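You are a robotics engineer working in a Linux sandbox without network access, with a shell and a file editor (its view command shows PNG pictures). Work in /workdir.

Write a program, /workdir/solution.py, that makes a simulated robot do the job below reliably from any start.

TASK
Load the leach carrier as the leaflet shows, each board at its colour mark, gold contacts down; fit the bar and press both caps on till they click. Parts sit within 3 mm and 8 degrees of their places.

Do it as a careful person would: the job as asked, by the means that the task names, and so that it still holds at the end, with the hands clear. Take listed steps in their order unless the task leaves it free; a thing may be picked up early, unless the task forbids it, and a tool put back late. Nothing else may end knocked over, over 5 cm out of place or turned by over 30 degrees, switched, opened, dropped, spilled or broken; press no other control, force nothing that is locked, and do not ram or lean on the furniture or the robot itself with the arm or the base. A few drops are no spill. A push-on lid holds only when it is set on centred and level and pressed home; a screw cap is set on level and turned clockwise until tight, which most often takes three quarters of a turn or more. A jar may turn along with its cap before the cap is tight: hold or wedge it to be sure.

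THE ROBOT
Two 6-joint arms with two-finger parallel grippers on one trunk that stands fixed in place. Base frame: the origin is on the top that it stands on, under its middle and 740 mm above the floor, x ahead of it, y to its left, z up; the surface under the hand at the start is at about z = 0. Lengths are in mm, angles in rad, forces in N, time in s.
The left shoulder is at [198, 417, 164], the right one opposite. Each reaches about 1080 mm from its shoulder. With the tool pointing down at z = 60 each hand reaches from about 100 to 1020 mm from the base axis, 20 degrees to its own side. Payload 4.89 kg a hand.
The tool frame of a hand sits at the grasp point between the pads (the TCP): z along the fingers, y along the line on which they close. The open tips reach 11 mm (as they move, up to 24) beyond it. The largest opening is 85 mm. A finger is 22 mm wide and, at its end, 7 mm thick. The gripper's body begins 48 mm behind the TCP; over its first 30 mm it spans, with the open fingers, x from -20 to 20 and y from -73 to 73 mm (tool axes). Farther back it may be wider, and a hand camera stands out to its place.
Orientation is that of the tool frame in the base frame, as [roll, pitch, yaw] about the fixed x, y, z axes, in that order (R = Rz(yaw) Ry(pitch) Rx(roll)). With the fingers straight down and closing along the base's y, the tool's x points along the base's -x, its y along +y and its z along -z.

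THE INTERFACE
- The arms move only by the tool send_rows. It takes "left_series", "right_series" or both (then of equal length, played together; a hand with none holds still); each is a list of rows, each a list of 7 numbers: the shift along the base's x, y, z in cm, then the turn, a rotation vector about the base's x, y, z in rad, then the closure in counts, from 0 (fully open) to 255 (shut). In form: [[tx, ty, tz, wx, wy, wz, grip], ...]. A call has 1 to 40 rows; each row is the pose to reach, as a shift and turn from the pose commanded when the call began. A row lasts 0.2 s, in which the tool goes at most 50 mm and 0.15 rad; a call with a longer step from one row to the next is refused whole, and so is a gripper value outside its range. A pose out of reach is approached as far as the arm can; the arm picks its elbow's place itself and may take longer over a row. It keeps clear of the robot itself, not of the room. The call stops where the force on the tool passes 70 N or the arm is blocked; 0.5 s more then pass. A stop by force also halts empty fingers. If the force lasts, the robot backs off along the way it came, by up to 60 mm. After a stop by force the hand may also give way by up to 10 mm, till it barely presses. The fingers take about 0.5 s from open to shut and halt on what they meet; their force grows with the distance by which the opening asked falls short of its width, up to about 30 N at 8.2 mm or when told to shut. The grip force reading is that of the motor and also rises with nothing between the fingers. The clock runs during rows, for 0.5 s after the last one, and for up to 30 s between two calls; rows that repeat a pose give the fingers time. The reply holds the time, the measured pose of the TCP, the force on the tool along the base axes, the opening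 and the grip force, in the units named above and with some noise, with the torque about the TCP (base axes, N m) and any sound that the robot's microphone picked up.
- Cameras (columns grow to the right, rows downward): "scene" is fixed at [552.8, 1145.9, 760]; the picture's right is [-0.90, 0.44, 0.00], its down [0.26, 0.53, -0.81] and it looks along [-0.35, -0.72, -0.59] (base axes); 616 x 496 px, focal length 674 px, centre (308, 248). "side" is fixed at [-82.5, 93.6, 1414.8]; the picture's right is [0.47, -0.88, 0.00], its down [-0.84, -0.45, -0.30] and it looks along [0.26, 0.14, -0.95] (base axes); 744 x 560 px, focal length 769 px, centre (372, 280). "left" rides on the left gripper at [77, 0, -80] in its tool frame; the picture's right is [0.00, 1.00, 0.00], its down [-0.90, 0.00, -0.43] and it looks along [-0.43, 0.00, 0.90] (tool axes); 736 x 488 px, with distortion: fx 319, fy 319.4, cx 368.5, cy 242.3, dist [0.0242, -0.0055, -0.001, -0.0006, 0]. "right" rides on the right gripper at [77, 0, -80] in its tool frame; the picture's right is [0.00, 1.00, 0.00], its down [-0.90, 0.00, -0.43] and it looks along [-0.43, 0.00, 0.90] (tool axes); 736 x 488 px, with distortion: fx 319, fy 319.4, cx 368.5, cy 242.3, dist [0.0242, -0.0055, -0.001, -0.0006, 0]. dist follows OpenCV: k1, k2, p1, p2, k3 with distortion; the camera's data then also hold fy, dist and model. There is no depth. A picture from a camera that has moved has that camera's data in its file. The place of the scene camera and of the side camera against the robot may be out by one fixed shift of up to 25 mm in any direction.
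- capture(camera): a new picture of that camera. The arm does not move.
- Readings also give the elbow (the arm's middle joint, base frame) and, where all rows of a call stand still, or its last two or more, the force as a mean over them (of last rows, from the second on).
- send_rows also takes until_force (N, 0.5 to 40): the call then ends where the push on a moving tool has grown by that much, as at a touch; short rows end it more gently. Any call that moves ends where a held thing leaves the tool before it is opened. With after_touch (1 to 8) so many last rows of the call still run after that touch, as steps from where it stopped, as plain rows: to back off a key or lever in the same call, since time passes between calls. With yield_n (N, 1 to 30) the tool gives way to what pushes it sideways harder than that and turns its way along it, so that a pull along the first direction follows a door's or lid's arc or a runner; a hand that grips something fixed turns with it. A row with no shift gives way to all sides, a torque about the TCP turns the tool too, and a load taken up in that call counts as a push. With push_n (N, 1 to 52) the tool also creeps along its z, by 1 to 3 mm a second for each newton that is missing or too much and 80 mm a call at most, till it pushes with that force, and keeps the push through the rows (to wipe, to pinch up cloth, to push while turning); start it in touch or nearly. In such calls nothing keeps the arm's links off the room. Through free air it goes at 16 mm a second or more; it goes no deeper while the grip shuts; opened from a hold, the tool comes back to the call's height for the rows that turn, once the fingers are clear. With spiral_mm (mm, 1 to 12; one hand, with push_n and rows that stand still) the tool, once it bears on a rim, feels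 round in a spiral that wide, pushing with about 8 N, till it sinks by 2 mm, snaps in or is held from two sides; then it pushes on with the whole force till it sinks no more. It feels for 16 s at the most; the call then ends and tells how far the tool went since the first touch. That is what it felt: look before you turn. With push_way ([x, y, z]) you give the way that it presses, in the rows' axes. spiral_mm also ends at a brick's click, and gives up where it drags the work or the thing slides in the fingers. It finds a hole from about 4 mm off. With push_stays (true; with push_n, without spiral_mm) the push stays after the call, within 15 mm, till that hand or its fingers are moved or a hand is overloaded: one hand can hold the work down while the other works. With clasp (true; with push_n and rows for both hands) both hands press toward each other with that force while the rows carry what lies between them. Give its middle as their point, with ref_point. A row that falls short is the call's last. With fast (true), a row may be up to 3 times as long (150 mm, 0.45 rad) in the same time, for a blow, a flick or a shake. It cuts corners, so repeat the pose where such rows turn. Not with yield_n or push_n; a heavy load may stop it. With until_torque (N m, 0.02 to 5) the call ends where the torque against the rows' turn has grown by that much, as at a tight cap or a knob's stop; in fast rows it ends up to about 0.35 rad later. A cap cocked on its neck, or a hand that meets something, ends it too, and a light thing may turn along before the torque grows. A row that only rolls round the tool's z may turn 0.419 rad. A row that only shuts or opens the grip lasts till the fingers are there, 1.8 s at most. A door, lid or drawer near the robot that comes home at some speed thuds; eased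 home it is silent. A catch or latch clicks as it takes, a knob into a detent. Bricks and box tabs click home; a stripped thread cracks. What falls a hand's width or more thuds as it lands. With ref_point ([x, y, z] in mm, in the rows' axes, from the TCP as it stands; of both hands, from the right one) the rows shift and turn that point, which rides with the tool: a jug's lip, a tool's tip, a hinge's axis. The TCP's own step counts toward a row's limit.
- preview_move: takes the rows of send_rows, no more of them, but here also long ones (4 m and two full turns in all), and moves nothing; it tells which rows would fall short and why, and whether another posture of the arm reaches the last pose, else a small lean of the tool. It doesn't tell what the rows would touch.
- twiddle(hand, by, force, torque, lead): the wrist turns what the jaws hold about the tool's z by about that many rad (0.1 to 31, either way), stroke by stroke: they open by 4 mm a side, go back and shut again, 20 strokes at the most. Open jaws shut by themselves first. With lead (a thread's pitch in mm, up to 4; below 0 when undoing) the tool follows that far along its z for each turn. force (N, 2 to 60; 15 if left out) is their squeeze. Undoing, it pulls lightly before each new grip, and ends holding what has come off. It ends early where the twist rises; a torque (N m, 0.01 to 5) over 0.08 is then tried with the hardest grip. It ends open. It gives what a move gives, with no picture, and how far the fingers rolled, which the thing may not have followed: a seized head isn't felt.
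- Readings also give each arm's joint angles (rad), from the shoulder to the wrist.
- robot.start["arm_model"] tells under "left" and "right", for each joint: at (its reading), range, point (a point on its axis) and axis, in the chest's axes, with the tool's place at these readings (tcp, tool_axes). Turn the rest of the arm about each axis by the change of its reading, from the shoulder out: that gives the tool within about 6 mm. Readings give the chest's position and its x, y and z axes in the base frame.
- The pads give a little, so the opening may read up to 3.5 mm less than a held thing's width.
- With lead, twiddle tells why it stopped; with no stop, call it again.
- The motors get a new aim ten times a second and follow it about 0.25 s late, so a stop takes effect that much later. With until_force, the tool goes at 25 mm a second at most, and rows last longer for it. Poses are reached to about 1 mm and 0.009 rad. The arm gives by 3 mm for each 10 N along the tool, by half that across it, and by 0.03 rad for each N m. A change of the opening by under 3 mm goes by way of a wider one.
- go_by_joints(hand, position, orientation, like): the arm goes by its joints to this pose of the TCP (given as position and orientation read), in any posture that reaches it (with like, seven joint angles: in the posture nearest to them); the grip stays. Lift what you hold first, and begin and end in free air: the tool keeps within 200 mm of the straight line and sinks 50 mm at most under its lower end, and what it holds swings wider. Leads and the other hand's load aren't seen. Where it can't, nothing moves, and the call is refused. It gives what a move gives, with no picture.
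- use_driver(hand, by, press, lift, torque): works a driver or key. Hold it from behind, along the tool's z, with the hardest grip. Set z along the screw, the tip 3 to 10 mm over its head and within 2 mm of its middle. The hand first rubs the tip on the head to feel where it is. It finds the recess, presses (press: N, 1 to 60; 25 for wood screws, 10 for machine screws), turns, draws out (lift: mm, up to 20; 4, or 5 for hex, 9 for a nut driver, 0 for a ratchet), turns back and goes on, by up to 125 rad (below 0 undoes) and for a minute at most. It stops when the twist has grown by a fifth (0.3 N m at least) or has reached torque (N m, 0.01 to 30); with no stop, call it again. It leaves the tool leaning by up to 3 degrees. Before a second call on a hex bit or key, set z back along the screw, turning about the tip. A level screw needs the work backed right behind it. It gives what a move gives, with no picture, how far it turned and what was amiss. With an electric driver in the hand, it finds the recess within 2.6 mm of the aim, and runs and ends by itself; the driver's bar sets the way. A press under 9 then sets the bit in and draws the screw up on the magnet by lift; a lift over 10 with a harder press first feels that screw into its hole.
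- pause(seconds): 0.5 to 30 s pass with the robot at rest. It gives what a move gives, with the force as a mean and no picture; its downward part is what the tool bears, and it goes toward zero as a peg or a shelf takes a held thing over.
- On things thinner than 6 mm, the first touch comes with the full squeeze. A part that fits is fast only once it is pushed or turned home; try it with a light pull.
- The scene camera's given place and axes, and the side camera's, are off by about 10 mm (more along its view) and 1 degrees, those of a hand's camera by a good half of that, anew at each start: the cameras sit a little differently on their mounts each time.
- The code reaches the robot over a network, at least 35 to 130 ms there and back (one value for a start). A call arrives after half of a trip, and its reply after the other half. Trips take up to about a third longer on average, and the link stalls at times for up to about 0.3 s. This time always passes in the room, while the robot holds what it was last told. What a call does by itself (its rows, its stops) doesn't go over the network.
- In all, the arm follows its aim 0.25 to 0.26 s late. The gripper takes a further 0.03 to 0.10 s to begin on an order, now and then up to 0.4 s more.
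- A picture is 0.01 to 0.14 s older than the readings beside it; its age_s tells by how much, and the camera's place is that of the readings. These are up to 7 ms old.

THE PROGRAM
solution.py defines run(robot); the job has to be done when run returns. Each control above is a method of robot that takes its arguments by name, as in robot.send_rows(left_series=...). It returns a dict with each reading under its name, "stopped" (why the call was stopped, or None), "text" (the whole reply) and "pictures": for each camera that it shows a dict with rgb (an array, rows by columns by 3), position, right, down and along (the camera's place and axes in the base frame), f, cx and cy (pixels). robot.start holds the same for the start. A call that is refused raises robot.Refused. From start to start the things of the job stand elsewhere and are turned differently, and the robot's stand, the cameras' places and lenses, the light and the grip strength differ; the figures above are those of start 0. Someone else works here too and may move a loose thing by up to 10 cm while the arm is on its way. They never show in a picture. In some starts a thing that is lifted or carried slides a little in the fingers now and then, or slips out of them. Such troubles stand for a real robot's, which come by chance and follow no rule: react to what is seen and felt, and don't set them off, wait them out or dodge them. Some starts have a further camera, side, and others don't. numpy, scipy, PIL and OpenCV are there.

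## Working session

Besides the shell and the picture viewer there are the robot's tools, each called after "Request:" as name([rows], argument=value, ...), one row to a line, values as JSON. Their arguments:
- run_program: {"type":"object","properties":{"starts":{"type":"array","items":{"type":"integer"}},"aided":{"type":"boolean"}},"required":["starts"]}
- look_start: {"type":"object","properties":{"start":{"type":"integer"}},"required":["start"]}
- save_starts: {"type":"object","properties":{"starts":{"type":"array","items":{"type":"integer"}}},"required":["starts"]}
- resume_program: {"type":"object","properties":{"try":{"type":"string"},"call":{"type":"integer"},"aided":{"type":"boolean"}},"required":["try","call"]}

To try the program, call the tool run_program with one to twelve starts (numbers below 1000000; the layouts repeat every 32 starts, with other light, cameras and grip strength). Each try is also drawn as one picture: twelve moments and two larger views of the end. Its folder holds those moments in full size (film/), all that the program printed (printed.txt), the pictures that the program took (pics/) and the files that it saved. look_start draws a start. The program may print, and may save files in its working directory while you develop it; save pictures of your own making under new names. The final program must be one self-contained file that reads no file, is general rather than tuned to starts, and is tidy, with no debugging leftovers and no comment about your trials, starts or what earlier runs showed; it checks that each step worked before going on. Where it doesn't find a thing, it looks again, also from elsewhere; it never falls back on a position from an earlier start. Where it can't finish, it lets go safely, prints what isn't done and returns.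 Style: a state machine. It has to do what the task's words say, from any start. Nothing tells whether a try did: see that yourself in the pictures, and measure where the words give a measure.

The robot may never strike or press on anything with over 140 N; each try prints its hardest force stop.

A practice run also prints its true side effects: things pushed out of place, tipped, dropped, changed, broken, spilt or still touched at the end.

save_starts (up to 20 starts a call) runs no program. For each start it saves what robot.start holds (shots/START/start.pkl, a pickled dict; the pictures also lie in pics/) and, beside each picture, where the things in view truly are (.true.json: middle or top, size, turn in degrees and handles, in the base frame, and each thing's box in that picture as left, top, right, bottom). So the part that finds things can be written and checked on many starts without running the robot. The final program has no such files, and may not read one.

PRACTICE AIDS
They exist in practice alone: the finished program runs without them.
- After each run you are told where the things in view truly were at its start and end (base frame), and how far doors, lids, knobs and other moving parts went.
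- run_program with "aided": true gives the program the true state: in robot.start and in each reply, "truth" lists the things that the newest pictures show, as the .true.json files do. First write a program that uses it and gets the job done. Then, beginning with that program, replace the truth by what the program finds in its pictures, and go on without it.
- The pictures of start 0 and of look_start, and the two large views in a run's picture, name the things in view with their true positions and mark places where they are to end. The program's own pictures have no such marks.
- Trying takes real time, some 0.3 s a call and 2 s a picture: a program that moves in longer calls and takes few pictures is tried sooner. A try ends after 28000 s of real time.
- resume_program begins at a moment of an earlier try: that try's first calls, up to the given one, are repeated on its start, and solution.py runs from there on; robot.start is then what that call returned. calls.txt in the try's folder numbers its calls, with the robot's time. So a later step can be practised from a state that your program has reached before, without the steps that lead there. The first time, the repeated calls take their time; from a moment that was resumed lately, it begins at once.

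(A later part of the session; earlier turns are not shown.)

```bash
cd /workdir && cat src/p3_parts.py
```

```text
# ---------------------------------------------------------------------------------------------
# Boards and racks

def chroma(rgb):
    return np.ptp(rgb, axis=-1)


def tints(rgb):
    """How strongly each value has each board colour; zero on the carrier, the racks and the bench."""
    red, green, blue = np.moveaxis(rgb, -1, 0)
    excess = {"yellow": np.minimum(red, 1.6 * green - 0.3 * red) - 2 * blue, "green": green - 1.2 * np.maximum(red, blue),
              "blue": blue - 1.25 * np.maximum(red, green), "red": red - 1.9 * np.maximum(green, blue)}
    return {colour: np.maximum(value, 0.0) for colour, value in excess.items()}


def trace_top_edge(view, frame, length, reach):
    """Finds a board's top edge near the frame: a tinted line, lighter than the face below it and
    lighter or more tinted than what lies behind it.

    Gives the share of the line that is plain to see (None if it is hidden) and the y at which it seems
    to pass either end.
    """
    places, ys = np.linspace(-0.9, 0.9, 24), np.arange(-reach - 5, reach + 5, 0.2)
    points = apply(frame, lattice(places * length / 2, ys, [0.0])).reshape(len(places), len(ys), 3)
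    rgb, seen = view.sample(points), view.shows(points)
    level = np.where(seen, rgb.max(2), np.nan)
    side = 1 if apply(inverse(frame), view.eye)[1] < 0 else -1
    rise, fall = (np.nan_to_num(level - np.roll(level, s * 7, 1)) for s in (side, -side))
    plain = (rise > 6 + 0.12 * level) & (chroma(rgb) > 3 + 0.1 * level)
    plain &= (fall > 0.25 * level) | (chroma(rgb) - np.roll(chroma(rgb), -side * 8, 1) > 9)
    merit = np.where(plain, np.sqrt(np.maximum(rise + 0.5 * np.maximum(fall, 0), 0)), 0)
    middles, slopes = np.meshgrid(np.arange(-reach, reach + 0.1, 0.2), np.arange(-0.6 * reach, 0.6 * reach + 0.1, 0.2))
    lines = middles.reshape(-1, 1) + slopes.reshape(-1, 1) * places
    rows, columns = np.arange(len(places)), np.clip(np.round((lines - ys[0]) / 0.2).astype(int), 0, len(ys) - 1)
    best = np.argmax(merit[rows, columns].sum(1) - 0.5 * np.abs(slopes.ravel()))
    visible = seen[rows, columns[best]]
    share = plain[rows, columns[best]][visible].mean() if visible.sum() >= 6 else None
    return share, middles.flat[best] + slopes.flat[best] * np.array([-1.0, 1.0])


def shows_board(view, berth, reach=3.0):
    """Whether a board's top edge runs along the berth; None if the view can't tell."""
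    share, _ = trace_top_edge(view, berth.frame, berth.length, reach)
    return None if share is None else share > 0.6


def standing_board(view, board):
    """The exact frame of a standing board, from its top edge and the end under the camera; or None."""
    share, ends = trace_top_edge(view, board.frame, board.length, 5.0)
    trace_log("top edge", share, np.round(ends, 1))  #DBG
    if share is None or share < 0.45:
        return None
    frame = board.frame @ pose(y=ends.mean(), yaw=(ends[1] - ends[0]) / board.length)
    side = np.sign(apply(inverse(frame), view.eye)[0])
    xs = np.arange(-18.0, 14.0, 0.25)
    points = apply(frame, lattice(side * (board.length / 2 + xs), [-0.4, 0.0, 0.4], [0.0])).reshape(len(xs), 3, 3)
    rgb = view.sample(points)
    level = np.convolve((chroma(rgb) * rgb.max(2)).max(1), np.ones(5) / 5, "same")
    end = xs[np.argmax((level < 0.3 * np.median(level[:20])) & (xs > xs[20]))]
    trace_log("top end", end)  #DBG
    return frame @ pose(x=side * end) if view.shows(points, 2.0).all() and abs(end) < 12 else frame


def rack_matches(view, rack):
    """Whether boards stand in the slots where they should, and in none beside them."""
    for x in Tray(rack.frame, rack.slots + 2).slot_xs:
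        expected = [berth for berth in rack.berths if berth.filled and berth.x == x]
        shares = [trace_top_edge(view, b.frame, b.length, 3.0)[0] for b in expected or [Berth(rack, x, 0.0, "green")]]
        shares = [share for share in shares if share is not None]
        if shares and (max(shares) < 0.25 if expected else max(shares) > 0.8):
            trace_log("mismatch", x, shares)  #DBG
            return False
    return True


def spot_racks(view, carrier):
    """Rough middles of the dark, colourful boxes on the bench."""
    top = TopView(view, TRAY_TOP + 8, step=3.0)
    top.valid &= ~carrier.covers(top.points, 5.0)
    colourful = (sum(tints(top.rgb).values()) > 4) & top.valid
    allowed = cv2.blur(colourful.astype(np.float32), (30, 30)) > 0.03
    middles = []
    for _ in range(3):
        score, frame = top.best_box(top.darkness(), (2.7 * RACK_PITCH, TRAY_HALF_WIDTH), allowed)
        trace_log("rack?", round(score, 2), np.round(frame[:2, 3]))  #DBG
        if score > 0.6:
            middles.append(frame[:3, 3])
        allowed &= ~Tray(frame, 6).covers(top.points, 45.0)
    return middles


def spot_boards(view, rack, point, radius):
    """The frame within radius of the point at which the rack's boards match the light lines best."""
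    half = 105
    top = TopView(view, BOARD_TOP, around(point, radius + half), 1.0)
    level = top.rgb.max(2)
    thin = cv2.morphologyEx(level, cv2.MORPH_TOPHAT, np.ones((4, 4), np.uint8))
    lines = (np.clip((thin - 6) / 25, 0, 1) * (chroma(top.rgb) > 3 + 0.08 * level) * top.valid).astype(np.float32)

    def attempt(yaw):
        pattern = np.zeros((2 * half, 2 * half), np.uint8)
        for berth in (b for b in rack.berths if b.filled):
            ends = apply(pose(half, half, 0, yaw), [(berth.x, berth.y + s * berth.length / 2, 0) for s in (-1, 1)])
            cv2.line(pattern, *(tuple(int(round(16 * v)) for v in end[1::-1]) for end in ends), 255, 1, cv2.LINE_AA, 4)
        pattern = (pattern / max(pattern.sum(), 1)).astype(np.float32)
        pattern = 4 * cv2.GaussianBlur(pattern, (0, 0), 1.0) - 4 * cv2.GaussianBlur(pattern, (0, 0), 6.0)
        _, score, _, (column, row) = cv2.minMaxLoc(cv2.matchTemplate(lines, pattern, cv2.TM_CCORR))
        return score, yaw, pose(*top.points[row + half, column + half, :2], 0.0, yaw)

    rough = max((attempt(heading(rack.frame) + turn) for turn in np.radians(np.arange(-90, 90, 2.0))), key=lambda r: r[0])
    score, _, frame = max((attempt(rough[1] + turn) for turn in np.radians([-1, -0.5, 0, 0.5, 1])), key=lambda r: r[0])
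    trace_log("lines", round(score, 2), np.round(frame[:2, 3], 1), round(np.degrees(heading(frame)), 1))  #DBG
    return frame if score > 0.25 else None


def full_rack(frame, slots):
    rack = Tray(frame, slots)
    rack.berths = [Berth(rack, x, 0.0, "green", filled=True) for x in rack.slot_xs]
    return rack


def identify_rack(view, middle):
    """The rack near this point, seen from above, with as many slots as it shows boards; or None."""
    frame = spot_boards(view, full_rack(np.eye(4), 5), middle, 40)
    if frame is None:
        return None
    longer = full_rack(frame, 9)
    xs = [berth.x for berth in longer.berths if shows_board(view, berth)]
    trace_log("rack slots", xs, [round(trace_top_edge(view, b.frame, 133, 3)[0] or -1, 2) for b in longer.berths])  #DBG
    if len(xs) < 3:
        return None
    return full_rack(frame @ pose(x=(xs[0] + xs[-1]) / 2), round((xs[-1] - xs[0]) / RACK_PITCH) + 1)


def read_face(view, frame, length):
    """A standing board's colour and whether black chips break it up on the side in view; or None."""
    xs, zs = np.arange(-length / 2 + 3, length / 2 - 3), np.arange(-16.0, -4.0)
    points = apply(frame, lattice(xs, [0.0], zs)).reshape(len(xs), len(zs), 3)
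    points = points[view.shows(points).all(1)]
    if len(points) < 0.4 * len(xs):
        return None
    values = tints(view.sample(points))
    colour = max(values, key=lambda c: values[c].mean())
    along = values[colour][:, 2:9].mean(1)
    evenness = np.percentile(along, 25) / max(np.percentile(along, 90), 1e-3)
    trace_log("face", {c[0]: round(float(v.mean()), 1) for c, v in values.items()}, round(evenness, 2))  #DBG
    if values[colour].mean() < 0.6 * sum(v.mean() for v in values.values()) + 0.3:
        return None
    return colour, evenness < 0.45


def read_rack(view, rack):
    """The berths of a full rack that is seen from one end, or None if some board is not plain to see."""
    eye = apply(inverse(rack.frame), view.eye)
    berths = []
    for slot in rack.berths:
        face = read_face(view, slot.frame, slot.length)
        if face is None:
            return None
        colour, chips_in_view = face
        for berth in berths_of(rack, slot.x, colour):
            berth.chips, berth.filled = (1 if (eye[0] > slot.x) == chips_in_view else -1), True
            berths.append(berth)
    return berths


def held_board_shift(view, frame, length):
    """How far a held board is from the frame along its length, read at the end under the camera
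    against a plain ground; or None."""
    eye = apply(inverse(frame), view.eye)
    side = np.sign(eye[0])
    z = -BOARD_HEIGHT if abs(eye[0]) > length / 2 else 0.0
    xs, ys = length / 2 + np.arange(-24.0, 24.0, 0.1), np.arange(-5.0, 5.1, 0.2)
    points = apply(frame, lattice(side * xs, ys, [z])).reshape(len(xs), len(ys), 3)
    seen = view.shows(points, 3.0).all(1)
    if seen.sum() < 100:
        return None
    xs, rgb = xs[seen], view.sample(points[seen]) + 12
    changes = [rgb[:, 18:-18] / flank - 1 for flank in (rgb[:, :-36], rgb[:, 36:])]
    left, right = (np.dstack([2 * np.diff(change, axis=2), change[..., 2]]) for change in changes)
    ridge = np.linalg.norm(np.where(left * right > 0, np.minimum(np.abs(left), np.abs(right)), 0), axis=2)
    profile = np.convolve(ridge.max(1), np.ones(5) / 5, "same")
    ends = [k for k in range(25, len(xs) - 40) if profile[k] > 0.16 and profile[k + 1:k + 40].max() <= 0.16
            and np.median(profile[k - 25:k]) > 0.2]
    if not ends:
        return None
    half = 0.5 * np.median(profile[ends[0] - 20:ends[0] - 5])
    last = ends[0] - 20 + np.flatnonzero(profile[ends[0] - 20:ends[0] + 8] > half)[-1]
    trace_log("profile", " ".join("%2d" % (100 * p) for p in profile[max(last - 48, 0):last + 40:4]))  #DBG
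    return side * (xs[last] - length / 2)


# ---------------------------------------------------------------------------------------------
# A board that has fallen

class Silhouette:
    """How much each place of a view looks like a stray board, redrawn on one level: 1 for its colours,
    below 0 for others and 0 where something known stands in the way."""
    LEVEL = 20.0

    def __init__(self, view, colour, trays, area):
        top = TopView(view, self.LEVEL, area, 1.0)
        self.eye, self.origin, self.size = view.eye, top.points[0, 0, :2], np.array(top.valid.shape)
        masks = colour_masks(top.rgb, 0.27)
        own = (masks[colour] & top.valid).astype(np.uint8)
        hidden = (~top.valid).astype(np.uint8)
        for tray in trays:
            faces = [(b.colour, b.frame, (b.length / 2 + 1, 4.0, 0.0), -21.0) for b in tray.berths if b.filled]
            if tray.is_carrier:
                side = np.sign(apply(inverse(tray.frame), view.eye)[1])
                faces.append((colour, tray.frame @ pose(y=side * TRAY_HALF_WIDTH), (112.0, 1.0, TRAY_TOP - 1), 0.0))
            for other, frame, (x, y, high), low in faces:
                outline = cv2.convexHull(self.cells(apply(frame, lattice([-x, x], [-y, y], [low, high]))).copy())
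                cv2.fillConvexPoly(hidden, outline, 1)
                if other == colour:
                    cv2.fillConvexPoly(own, outline, 0)
        self.own = cv2.morphologyEx(own, cv2.MORPH_OPEN, np.ones((2, 2)))
        filled = cv2.morphologyEx(self.own, cv2.MORPH_CLOSE, cv2.getStructuringElement(cv2.MORPH_ELLIPSE, (15, 15)))
        doubt = np.where(top.against_bench(top.rgb.min(2)) > 0.1, -0.2, -0.5)
        self.weights = cv2.GaussianBlur(np.where(filled, 1.0, np.where(hidden, 0.0, doubt)), (0, 0), 1.0)

    def cells(self, points):
        """The columns and rows in which these points appear."""
        spread = (self.eye[2] - self.LEVEL) / (self.eye[2] - points[..., 2:])
        places = self.eye[:2] + (points[..., :2] - self.eye[:2]) * spread - self.origin
        return np.clip(np.round(places), 0, self.size - 1).astype(np.int32)[..., ::-1]

    def match(self, points, normals, open_to_view):
        """For each set of points that covers a board: its weight in the view, and the size it appears in."""
        cells, rays = self.cells(points), self.eye - points.mean(1)
        sizes = np.abs(np.sum(normals * rays, 1)) * (self.eye[2] - self.LEVEL) ** 2 / rays[:, 2] ** 3
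        return sizes * (self.weights[cells[..., 1], cells[..., 0]] * open_to_view).mean(1), sizes * open_to_view.mean(1)


def find_stray(views, colour, trays, point, radius):
    """The frame of a board that stands, leans or lies within radius of the point, taking its higher
    long edge for its top; or None. Random poses are weeded out and varied until one fits all views."""
    length, random = BOARD_LENGTH[colour], np.random.default_rng(0)
    height = BOARD_HEIGHT - (0.0 if colour == "yellow" else CONTACTS_HEIGHT)
    silhouettes = [Silhouette(view, colour, trays, around(point, radius + 90)) for view in views]

    def judge(poses, density):
        axes = Rotation.from_euler("xyz", poses[:, 3:]).as_matrix()
        xs, zs = ((np.arange(n) + 0.5) / n - 0.5 for n in (round(density * length / height), density))
        points = poses[:, None, :3] + lattice(length * xs, [0.0], height * zs) @ axes.transpose(0, 2, 1)
        clearance = points[..., 2] - ground_level(points, trays)
        weight, size = np.sum([s.match(points, axes[:, :, 1], clearance > 0) for s in silhouettes], 0)
        return weight - 0.02 * np.clip(clearance.min(1) - 2 - 5 * np.abs(axes[:, 2, 2]), 0, 8), size

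    seeds = []
    for silhouette in silhouettes:
        places, eye = np.argwhere(silhouette.own) + silhouette.origin, silhouette.eye
        places = places[np.linalg.norm(places - point[:2], axis=1) < radius]
        if len(places) > 100:
            places, zs = random.choice(places, 8000), random.uniform(1.0, 42.0, (8000, 1))
            places = eye[:2] + (places - eye[:2]) * (eye[2] - zs) / (eye[2] - Silhouette.LEVEL)
            seeds.append(np.c_[places, zs, random.uniform(-1, 1, (8000, 3)) * (np.pi / 2, 0.0, np.pi / 2)])
    if not seeds:
        return None
    poses = np.concatenate(seeds)
    for spread, density, kept in zip(np.geomspace(1.0, 0.04, 24), [3] * 8 + [6] * 10 + [12] * 6, np.geomspace(200, 20, 24)):
        poses = poses[np.argsort(-judge(poses, density)[0])[:int(kept)]]
        changes = random.normal(size=(8 * len(poses), 6)) * (4.0, 4.0, 4.0, 0.25, 0.04, 0.07)
        poses = np.r_[poses, np.repeat(poses, 8, 0) + spread * changes]
    weight, size = judge(poses, 12)
    best = np.argmax(weight)
    x, y, z, roll, pitch, yaw = poses[best]
    trace_log("stray", np.round(poses[best, :3], 1), np.round(np.degrees(poses[best, 3:]), 1), round(weight[best], 2), round(size[best], 2))  #DBG
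    if weight[best] < max(0.25 * size[best], 0.15):
        return None
    roll = wrap(2 * roll) / 2
    return pose(x, y, z, yaw, pitch, roll) @ pose(z=(height if abs(roll) < 1.2 else BOARD_HEIGHT) / 2)


def contacts_side(view, depth, reach):
    """The side, along the tool's y, on which a board that is held by its long edges has its gold contacts."""
    gold = []
    for side in (-1, 1):
        ys = side * (BOARD_HEIGHT / 2 - np.linspace(1.0, CONTACTS_HEIGHT - 1.0, 5))
        rgb = view.sample(apply(view.tool, lattice(np.arange(16.0, min(reach - 5, 90.0), 0.5), ys, [depth])))
        gold.append(np.median((rgb[:, :2].min(1) - rgb[:, 2]) / (np.ptp(rgb, axis=1) + 25)))
    trace_log("gold", np.round(gold, 2))  #DBG
    return 1 if gold[1] > gold[0] else -1


# ---------------------------------------------------------------------------------------------
# The bar and the caps

def spot_bar(view, trays):
    """A rough frame for the bar on the bench, from its two dark holes in even grey; or None."""
    top = TopView(view, BAR_THICKNESS, step=1.5)
    for tray in trays:
        top.valid &= ~tray.covers(top.points)
    level = cv2.GaussianBlur(np.log(top.rgb.max(2) + 10), (0, 0), 1.0)
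    offsets = np.round(circle(12)[:, :2] * 10.5 / top.step).astype(int)
    depth = np.min([np.roll(level, offset, (0, 1)) for offset in offsets], 0) - level
    holes = np.argwhere(top.valid & (depth > 0.12) & (depth == cv2.dilate(depth, np.ones((7, 7)))))
    holes = sorted(map(tuple, holes), key=lambda hole: -depth[hole])[:60]
    best, frame = 0.1, None
    for a, b in itertools.combinations(holes, 2):
        span = top.points[a] - top.points[b]
        if abs(np.linalg.norm(span) - 2 * POST_X) < 7:
            guess = pose(*(top.points[a] + top.points[b])[:2] / 2, 0.0, np.arctan2(span[1], span[0]))
            plate = apply(guess, lattice(np.r_[-116:-84:4, 88:117:4], [-9.0, 0.0, 9.0], [BAR_THICKNESS]))
            rgb = view.sample(plate[view.shows(plate)]) + 10 if view.shows(plate).any() else np.eye(3) + 1
            score = min(depth[a], depth[b]) - np.log(rgb.max(1)).std() - 2 * max(np.mean(chroma(rgb) / rgb.max(1)) - 0.15, 0)
            if score > best:
                trace_log("holes", np.round(guess[:2, 3]), round(np.degrees(heading(guess))), round(depth[a], 2), round(depth[b], 2), round(score, 2))  #DBG
                best, frame = score, guess
    return frame


def fit_bar(view, guess):
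    """The bar's exact frame near the guess, from the rims of its holes; or None."""
    centres = []
    for x in (-POST_X, POST_X):
        points = apply(guess, lattice(x + np.arange(-16.0, 16.1, 0.5), np.arange(-16.0, 16.1, 0.5), [BAR_THICKNESS]))
        level = np.log(view.sample(points, view.grey).clip(0) + 10).reshape(65, 65)
        disc = cv2.circle(np.ones((29, 29), np.float32), (14, 14), round(2 * BAR_HOLE_RADIUS), 0.0, -1)
        _, match, _, (column, row) = cv2.minMaxLoc(cv2.matchTemplate(level, disc, cv2.TM_CCOEFF_NORMED))
        centres.append(points[(row + 14) * 65 + column + 14])
        trace_log("hole match", round(match, 2), np.round(centres[-1], 1))  #DBG
        if match < 0.6 or not view.shows(centres[-1]):
            return None
    span = centres[1] - centres[0]
    frame = pose(*np.mean(centres, 0)[:2], guess[2, 3], np.arctan2(span[1], span[0]))
    rims = Edges.join([(BAR_HOLE_RADIUS * circle(32) + (x, 0, BAR_THICKNESS), circle(32), "slot") for x in (-POST_X, POST_X)])
    for reach in (2.0, 1.2):
        trace = Trace(view, frame, rims, reach)
        frame = fit_flat(trace, frame, 0.4)
    trace_log("bar", np.round(frame[:2, 3], 2), round(np.degrees(heading(frame)), 2), round(np.linalg.norm(span), 1), trace.support(frame, "slot"), round(np.median(trace.errors(frame)), 2))  #DBG
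    return frame if abs(np.linalg.norm(span) - 2 * POST_X) < 4 and trace.support(frame, "slot")[1] > 0.5 else None


def spot_caps(view, trays):
    """Rough places of the round orange things of a cap's size that stand on the bare bench."""
    top = TopView(view, 0.7 * CAP_HEIGHT, CAP_AREA, 1.5)
    orange = colour_masks(top.rgb)["orange"] & top.valid
    _, _, stats, middles = cv2.connectedComponentsWithStats(orange.astype(np.uint8))
    bare, bright, places = top.bareness(), orange & (top.against_bench(top.rgb[..., 0]) > 0.15), []
    for (_, _, width, height, area), (column, row) in zip(stats[1:], middles[1:]):
        place = top.points[0, 0] * (1, 1, 0) + (top.step * row, top.step * column, 0.0)
        size = area * top.step ** 2 / (np.pi * CAP_RADIUS ** 2)
        if 0.45 < size < 2.2 and max(width, height) * top.step < 45 and not any(tray.covers(place) for tray in trays):
            ring = top.near(place, 34) & ~top.near(place, 22) & top.valid
            trace_log("cap?", np.round(place), round(size, 2), round(bare[ring].mean(), 2), round(bright[top.near(place, 10)].mean(), 2))  #DBG
            if bare[ring].mean() > 0.4 and bright[top.near(place, 10)].mean() > 0.3:
                places.append((abs(size - 1.2) - 2 * bare[ring].mean(), place))
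    return [place for _, place in sorted(places, key=lambda entry: entry[0])]


def fit_cap(view, guess):
    """The middle of the foot of an upright cap near the guess, from its outline; or None."""
    def outline(place):
        rims = np.concatenate([place + CAP_RADIUS * circle(48) + (0, 0, z) for z in (0.0, CAP_HEIGHT)])
        moments = cv2.moments(cv2.convexHull(view.project(rims).astype(np.float32)))
        return np.array([moments["m10"], moments["m01"]]) / moments["m00"], moments["m00"]

    orange = cv2.morphologyEx(colour_masks(view.rgb)["orange"].astype(np.uint8), cv2.MORPH_CLOSE, np.ones((3, 3)))
    _, _, stats, middles = cv2.connectedComponentsWithStats(orange)
    middle, area = outline(guess)
    blobs = [k for k in range(1, len(stats)) if stats[k, cv2.CC_STAT_AREA] > 0.5 * area]
    if not blobs:
        return None
    blob = min(blobs, key=lambda k: np.linalg.norm(middles[k] - middle))
    shift = least_squares(lambda s: outline(guess + (*s, 0.0))[0] - middles[blob], np.ones(2), diff_step=0.2).x
    place = guess + (*shift, 0.0)
    size = stats[blob, cv2.CC_STAT_AREA] / outline(place)[1]
    trace_log("cap", np.round(place, 2), round(size, 2))  #DBG
    return place if np.linalg.norm(shift) < 15 and 0.8 < size < 1.2 else None
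```

```bash
cd /workdir && cat src/p4_hand.py src/p5_grasps.py
```

```text
# ---------------------------------------------------------------------------------------------
# The hands

SAFE_HEIGHT = 115.0
PARK = {"left": tool_pose(150, 180, 640, -0.8), "right": tool_pose(350, -470, 380, 0.0)}
OPEN_GROUND = {"left": (410.0, 340.0), "right": (370.0, -60.0)}
TOO_STRAINED = 12.0
ROWS_PER_CALL = 22


class Dropped(Trouble):
    """A held thing left the fingers."""


def viewpoint(target, yaw, height, lean):
    """The tool pose whose camera, facing along yaw, looks at the target from this height."""
    tool = tool_pose(0, 0, 0, yaw, CAMERA_LEAN - lean)
    back = height * np.tan(lean)
    eye = np.asarray(target, float) + (-back * np.cos(yaw), -back * np.sin(yaw), height)
    return shifted(tool, eye - (tool @ CAMERA_ON_TOOL)[:3, 3])


def leaflet_overlap(tool):
    """How far the gripper or its camera reaches into the room where the leaflet leans."""
    hull = apply(tool, [(x, y, z) for x, ys, z in ((-20, 75, -48), (20, 75, -48), (100, 25, -65)) for y in (-ys, ys)])
    return max(0.0, np.max(hull[:, 0] - 0.5 * hull[:, 2]) - 480.0)


class Hand:
    """One arm. Every move is reckoned from the measured pose, so that servo errors don't add up."""

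    def __init__(self, robot, name):
        self.robot, self.name = robot, name
        self.handedness = 1 if name == "left" else -1
        self.lens = robot.start["pictures"][name]
        self.mount, self.gains = None, 1.0
        self.grip = 0
        self.holding = self.heard_snap = False
        self._note(robot.start)

    def _note(self, reply):
        roll, pitch, yaw = reply[self.name + "_orientation"]
        self.tool = pose(*reply[self.name + "_position"], yaw, pitch, roll)
        self.gap = reply[self.name + "_finger_gap"]
        self.joints = reply[self.name + "_joint angles"]

    @property
    def parked(self):
        return np.linalg.norm(self.tool[:3, 3] - PARK[self.name][:3, 3]) < 15

    def camera_at(self, tool, gap=None):
        return Camera(self.lens, tool, self.gap if gap is None else gap, self.mount)

    def look(self):
        return View(self.robot.capture(camera=self.name)["pictures"][self.name], self.gap, self.mount, self.gains)

    # Judging poses

    def _wrist(self, tool):
        """The wrist's distance from the arm's axis, its height, and the yaw that leaves it unwound."""
        wrist = apply(tool, (0, 0, -WRIST_LENGTH))
        dx, dy = wrist[:2] - ARM_BASE[self.name]
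        radius = max(np.hypot(dx, dy), WRIST_OFFSET + 1)
        return radius, wrist[2], np.arctan2(dy, dx) + self.handedness * np.arcsin(WRIST_OFFSET / radius)

    def strain(self, tool):
        """Zero for an easy pose, more as it nears the limits of the arm or the robot's own body."""
        radius, height, neutral = self._wrist(tool)
        stretch = np.hypot(np.sqrt(radius ** 2 - WRIST_OFFSET ** 2) - 100, height - SHOULDER_HEIGHT)
        winding = abs(wrap(heading(tool) - neutral))
        strain = max(0, 250 - radius) / 6 + max(0, stretch - 780) / 5 + max(0, winding - 2.7) * 40 + 0.1 * winding
        for point in apply(tool, [(0, 0, 0), (90, 0, -80)]):
            for spot, room in ((ARM_BASE["left"], 170), (ARM_BASE["right"], 170), (MAST, 130)):
                strain += max(0, room - distance(point, spot)) / 15
        return strain

    def effort(self, tool):
        return self.strain(tool) + leaflet_overlap(tool) / 3

    def _rows(self, poses):
        rows, last = [], np.zeros(3)
        for target in poses:
            turn = turn_between(self.tool, target)
            other_way = turn - 2 * np.pi * unit(turn)
            last = other_way if np.linalg.norm(other_way - last) < np.linalg.norm(turn - last) else turn
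            rows.append([*map(float, (target[:3, 3] - self.tool[:3, 3]) / 10), *map(float, last), self.grip])
        return {self.name + "_series": rows}

    def _path(self, stops, step, turn_step, unwind):
        """Poses along straight lines through the stops. With unwind, turns respect the wrist's range."""
        path, start = [], self.tool
        by_joints = self.handedness * (self.joints[6] - self.joints[0])
        start_yaw = by_joints + wrap(heading(start) - by_joints)
        for end in stops:
            anchor = self._wrist(end)[2] if unwind else start_yaw
            end_yaw = anchor + wrap(heading(end) - anchor)
            upright = pose(yaw=-start_yaw) @ start
            lean = turn_between(upright, pose(yaw=-end_yaw) @ end)
            shift = end[:3, 3] - start[:3, 3]
            count = int(max(np.linalg.norm(shift) / step,
                            (abs(end_yaw - start_yaw) + np.linalg.norm(lean)) / turn_step)) + 1
            for share in np.arange(1, count + 1) / count:
                between = pose(yaw=start_yaw + share * (end_yaw - start_yaw)) @ twist([*share * lean, 0, 0, 0]) @ upright
                between[:3, 3] = start[:3, 3] + share * shift
                path.append(between)
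            start, start_yaw = end, end_yaw
        return path

    def can_pass(self, stops, unwind=False):
        try:
            reply = self.robot.preview_move(**self._rows(self._path(stops, 150.0, 0.7, unwind)))
        except self.robot.Refused:
            return False
        return "fall short" not in reply["text"]

    def route(self, target):
        """Stops that lead to the target above everything on the bench, or None."""
        rise, fall = (raised(p, max(0.0, SAFE_HEIGHT - p[2, 3])) for p in (self.tool, target))
        middle = tool_pose(*OPEN_GROUND[self.name], max(rise[2, 3], fall[2, 3], 200.0), -0.4 * self.handedness)
        for detour in ([], [middle]):
            if self.can_pass([rise, *detour, fall, target], unwind=True):
                return [rise, *detour, fall, target]
        return None

    # Moving

    def _send(self, poses, **options):
        reply = self.robot.send_rows(**self._rows(poses), **options)
        self._note(reply)
        self.heard_snap |= any(line.startswith("heard") and ("snap" in line or "click" in line)
                               for line in reply["text"].splitlines())
        if self.holding and (self.gap < 0.7 or "left the" in (reply["stopped"] or "")):
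            self.holding = False
            raise Dropped("a part slipped out of the fingers")
        if reply["stopped"] and not options:
            raise Trouble(f"the {self.name} arm was stopped: {reply['stopped']}")
        return reply

    def move(self, *stops, unwind=False):
        path = self._path(stops, 42.0, 0.13, unwind) + 3 * [stops[-1]]
        while path:
            count = len(path) if len(path) <= ROWS_PER_CALL + 3 else ROWS_PER_CALL
            self._send(path[:count])
            path = path[count:]
        if np.linalg.norm(self.tool[:3, 3] - stops[-1][:3, 3]) > 10:
            raise Trouble(f"the {self.name} arm fell short")

    def rise(self, height=SAFE_HEIGHT):
        if self.tool[2, 3] < height - 12:
            self.move(raised(self.tool, height - self.tool[2, 3]))

    def try_travel(self, target):
        stops = self.route(target)
        if stops:
            self.rise()
            self.move(*stops[1:], unwind=True)
        return bool(stops)

    def travel(self, target):
        if not self.try_travel(target):
            raise Trouble(f"the {self.name} arm finds no way")

    def settle(self, target, point, room):
        """Brings a point that rides with the tool to where the target pose has it, to within room
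        along the fingers' width, across them and in height."""
        level = pose(yaw=heading(target))[:3, :3]
        for attempt in range(10):
            miss = apply(target, point) - apply(self.tool, point)
            turn = np.linalg.norm(turn_between(self.tool, target))
            if np.all(np.abs(miss @ level) < np.multiply(room, 1 + 0.1 * attempt)) and turn < 0.009:
                break
            self.move(target if turn > 0.006 else shifted(self.tool, miss))
        trace_log("settled", attempt, np.round((apply(self.tool, point) - apply(target, point)) @ level, 2), np.round(turn_between(self.tool, target) @ level * 1000, 1))  #DBG

    def feel(self, shift, force, step=2.0):
        """Shifts the tool until the force has grown by that much, and tells whether it has."""
        path = self._path([shifted(self.tool, shift)], max(step, np.linalg.norm(shift) / 35), 1.0, False)
        return bool(self._send(path, until_force=force)["stopped"])

    def feel_down(self, z, force, step=2.0):
        """Lowers the TCP to this level or to a touch, and tells whether it touched."""
        return self.feel((0.0, 0.0, z - self.tool[2, 3]), force, step)

    def wipe(self, shift, force):
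        """Shifts the tool while it keeps pressing on what it touches."""
        self._send([self.tool] * 3 + self._path([shifted(self.tool, shift)], 3.0, 1.0, False), push_n=force)

    def feel_around(self, radius, force):
        """Feels round for a hole that the held thing should sink into."""
        self._send([self.tool] * 3, push_n=force, spiral_mm=radius)

    def aim_gap(self, gap):
        """Sets the opening that the fingers take during the next move."""
        self.grip = int(round(255 * (1 - gap / FULL_GAP)))
        self.holding = False

    def set_gap(self, gap):
        self.aim_gap(gap)
        self._send([self.tool] * 3)

    def grasp(self, least, most):
        """Shuts the fingers and tells whether what they hold is of the expected thickness."""
        self.set_gap(0.0)
        self.holding = least < self.gap < most
        return self.holding


# ---------------------------------------------------------------------------------------------
# Choosing grasps

GRIP_DEPTH = 16.0
PICK_GAP = 6.5
RELEASE_GAP = 5.7
LOOKING_GAP = 30.0
EDGE_GAP = 40.0
HOVER = 60.0
HANDS_APART = 42.0
HANDOVER_SPOTS = ((330.0, 20.0, 135.0), (290.0, 120.0, 135.0), (370.0, -60.0, 135.0))
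BAR_GRASP = tool_pose(0.0, 0.0, HANDLE_TOP - 18.0 + tip_reach(HANDLE_WIDTH))
GRIPPER_OUTLINE = np.r_[lattice([-12, 0, 12], [-45, -35, -25, 25, 35, 45], [0]), lattice([60, 80, 100], [-25, 0, 25], [0])]


@dataclass
class Transfer:
    """One board's way to a berth. grasp is the tool's pose as planned in the board's frame, and held
    is the board's pose as measured in the tool's frame."""
    hand: Hand
    source: Berth | Stray
    target: Berth
    grasp: np.ndarray
    gap: float = PICK_GAP
    held: np.ndarray = None


def board_grasps(length, depth=GRIP_DEPTH):
    """Tool poses that pinch a board's faces from its top edge, in its frame, each with a cost."""
    offsets = (0.0, 20.0) if length < 100 else (0.0, 33.0, 48.0, -12.0)
    for yaw, offset, tilt in itertools.product((0.0, np.pi), offsets, (0.0, 0.2, -0.2, 0.35, -0.35)):
        tips = pose(yaw=yaw) @ tool_pose(-offset, 0.0, -depth, 0.0, tilt)
        yield abs(offset) / 50 + 6 * abs(tilt), tips @ pose(z=-tip_reach(0.0))


def clears_posts(tool, carrier):
    fingers = apply(inverse(carrier.frame) @ tool, [(0, 0, 10), (0, 0, -10)])
    return np.all((np.abs(fingers[:, 0]) < 90) | (np.abs(fingers[:, 1]) > 27))


def rank_transfers(hand, source, targets, grasps):
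    """The hand's ways to bring this board to one of these berths, the easiest first, with their costs."""
    ranked = []
    for cost, grasp in grasps:
        effort = hand.effort(source.frame @ grasp)
        for target in targets:
            efforts = effort, hand.effort(target.frame @ grasp)
            if max(efforts) < TOO_STRAINED and clears_posts(target.frame @ grasp, target.tray):
                ranked.append((cost + sum(efforts), Transfer(hand, source, target, grasp)))
    return sorted(ranked, key=lambda entry: entry[0])


def berth_under(stray, trays):
    """The free berth of its own colour in which a stray board stands, or None."""
    for berth in (b for tray in trays for b in tray.berths if not b.filled and b.colour == stray.colour):
        local = inverse(berth.frame) @ stray.frame
        if np.all(np.abs(local[:3, 3]) < (7.0, 4.2, 6.5)) and local[2, 2] > 0.96 and abs(local[1, 0]) < 0.06:
            return berth
    return None


def prop_of(stray, trays):
    """The berth of the board against whose face a stray board leans, or None."""
    props = []
    for berth in (b for tray in trays for b in tray.berths if b.filled):
        local = inverse(berth.frame) @ stray.frame
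        along, across, height = np.abs(local[0, 3]), np.abs(local[1, 3]), local[2, 3]
        if along < 45 and across < 8 and -12.5 < height < 1 and local[2, 2] < 0.87 and abs(local[1, 0]) < 0.15:
            props.append((along, berth))
    return min(props, key=lambda entry: entry[0])[1] if props else None


def lying_frame(stray, trays):
    """The level frame under the middle of a stray board that lies flat, x along the board; or None."""
    x, y, z = stray.centre
    level = BOARD_TOP if z > BOARD_TOP - 4 else float(ground_level(stray.centre, trays))
    if abs(stray.frame[2, 2]) > 0.33 or abs(stray.frame[2, 0]) > 0.1 or z > level + 7:
        return None
    return pose(x, y, level, np.arctan2(stray.frame[1, 0], stray.frame[0, 0]))


def edge_grasps(lying, length, trays):
    """Tool poses that have room to pinch a lying board's long edges near an end, the camera over the rest."""
    offsets = (length / 2 - 10,) if length < 100 else (45.0, length / 2 - 10)
    tools = [lying @ pose(yaw=yaw) @ tool_pose(offset, 0.0, tip_reach(EDGE_GAP)) for offset in offsets for yaw in (0.0, np.pi)]
    return [tool for tool in tools if fingers_fit(tool, EDGE_GAP, trays)]


def drags(lying, length, trays, clear):
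    """Shifts that draw a lying board to where its edges can be pinched, the best first.
    clear tells which share of some points is known to be free of other things."""
    outline = lattice(np.linspace(4 - length / 2, length / 2 - 4, 40), np.linspace(-9, 9, 7), [1.0])
    options = []
    for way, reach in itertools.product(circle(4), (15.0, 25.0, 35.0, 45.0, 60.0, 80.0, 100.0)):
        steps = [lying @ pose(*share * reach * way) for share in np.linspace(0.2, 1, 9)]
        supported = ground_level(apply(steps[-1], 4 * way), trays) == ground_level(lying[:3, 3], trays)
        if supported and not any(obstructed(apply(step, outline), trays) for step in steps):
            for tool in edge_grasps(steps[-1], length, trays):
                room = clear(np.r_[apply(steps[-1], outline[::7]), apply(tool, lattice([-11, 0, 11], [-38, -25, 25, 38], [0]))])
                options.append((reach + 250 * (1 - room), steps[-1][:3, 3] - lying[:3, 3]))
    return [shift for _, shift in sorted(options, key=lambda entry: entry[0])]


def handover_frames(giver, held):
    """Frames for a board that is held by its edges, tipped so that its top edge faces the other hand."""
    for spot, yaw, turn, roll in itertools.product(HANDOVER_SPOTS, (0.0, np.pi), (0.0, 0.5, -0.5), (1, -1)):
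        frame = pose(*spot, yaw + turn, roll=roll * np.pi / 4)
        pointing = (frame @ inverse(held))[:3, 2]
        if pointing[2] < 0 and pointing[1] * giver.handedness < 0:
            yield frame


def cap_grasps(foot, yaw=0.0):
    """Tool poses that hold an upright cap with its foot at this point."""
    return [tool_pose(*foot + (0, 0, 3.0 + tip_reach(2 * CAP_RADIUS)), yaw + k * np.pi / 6) for k in range(12)]
```

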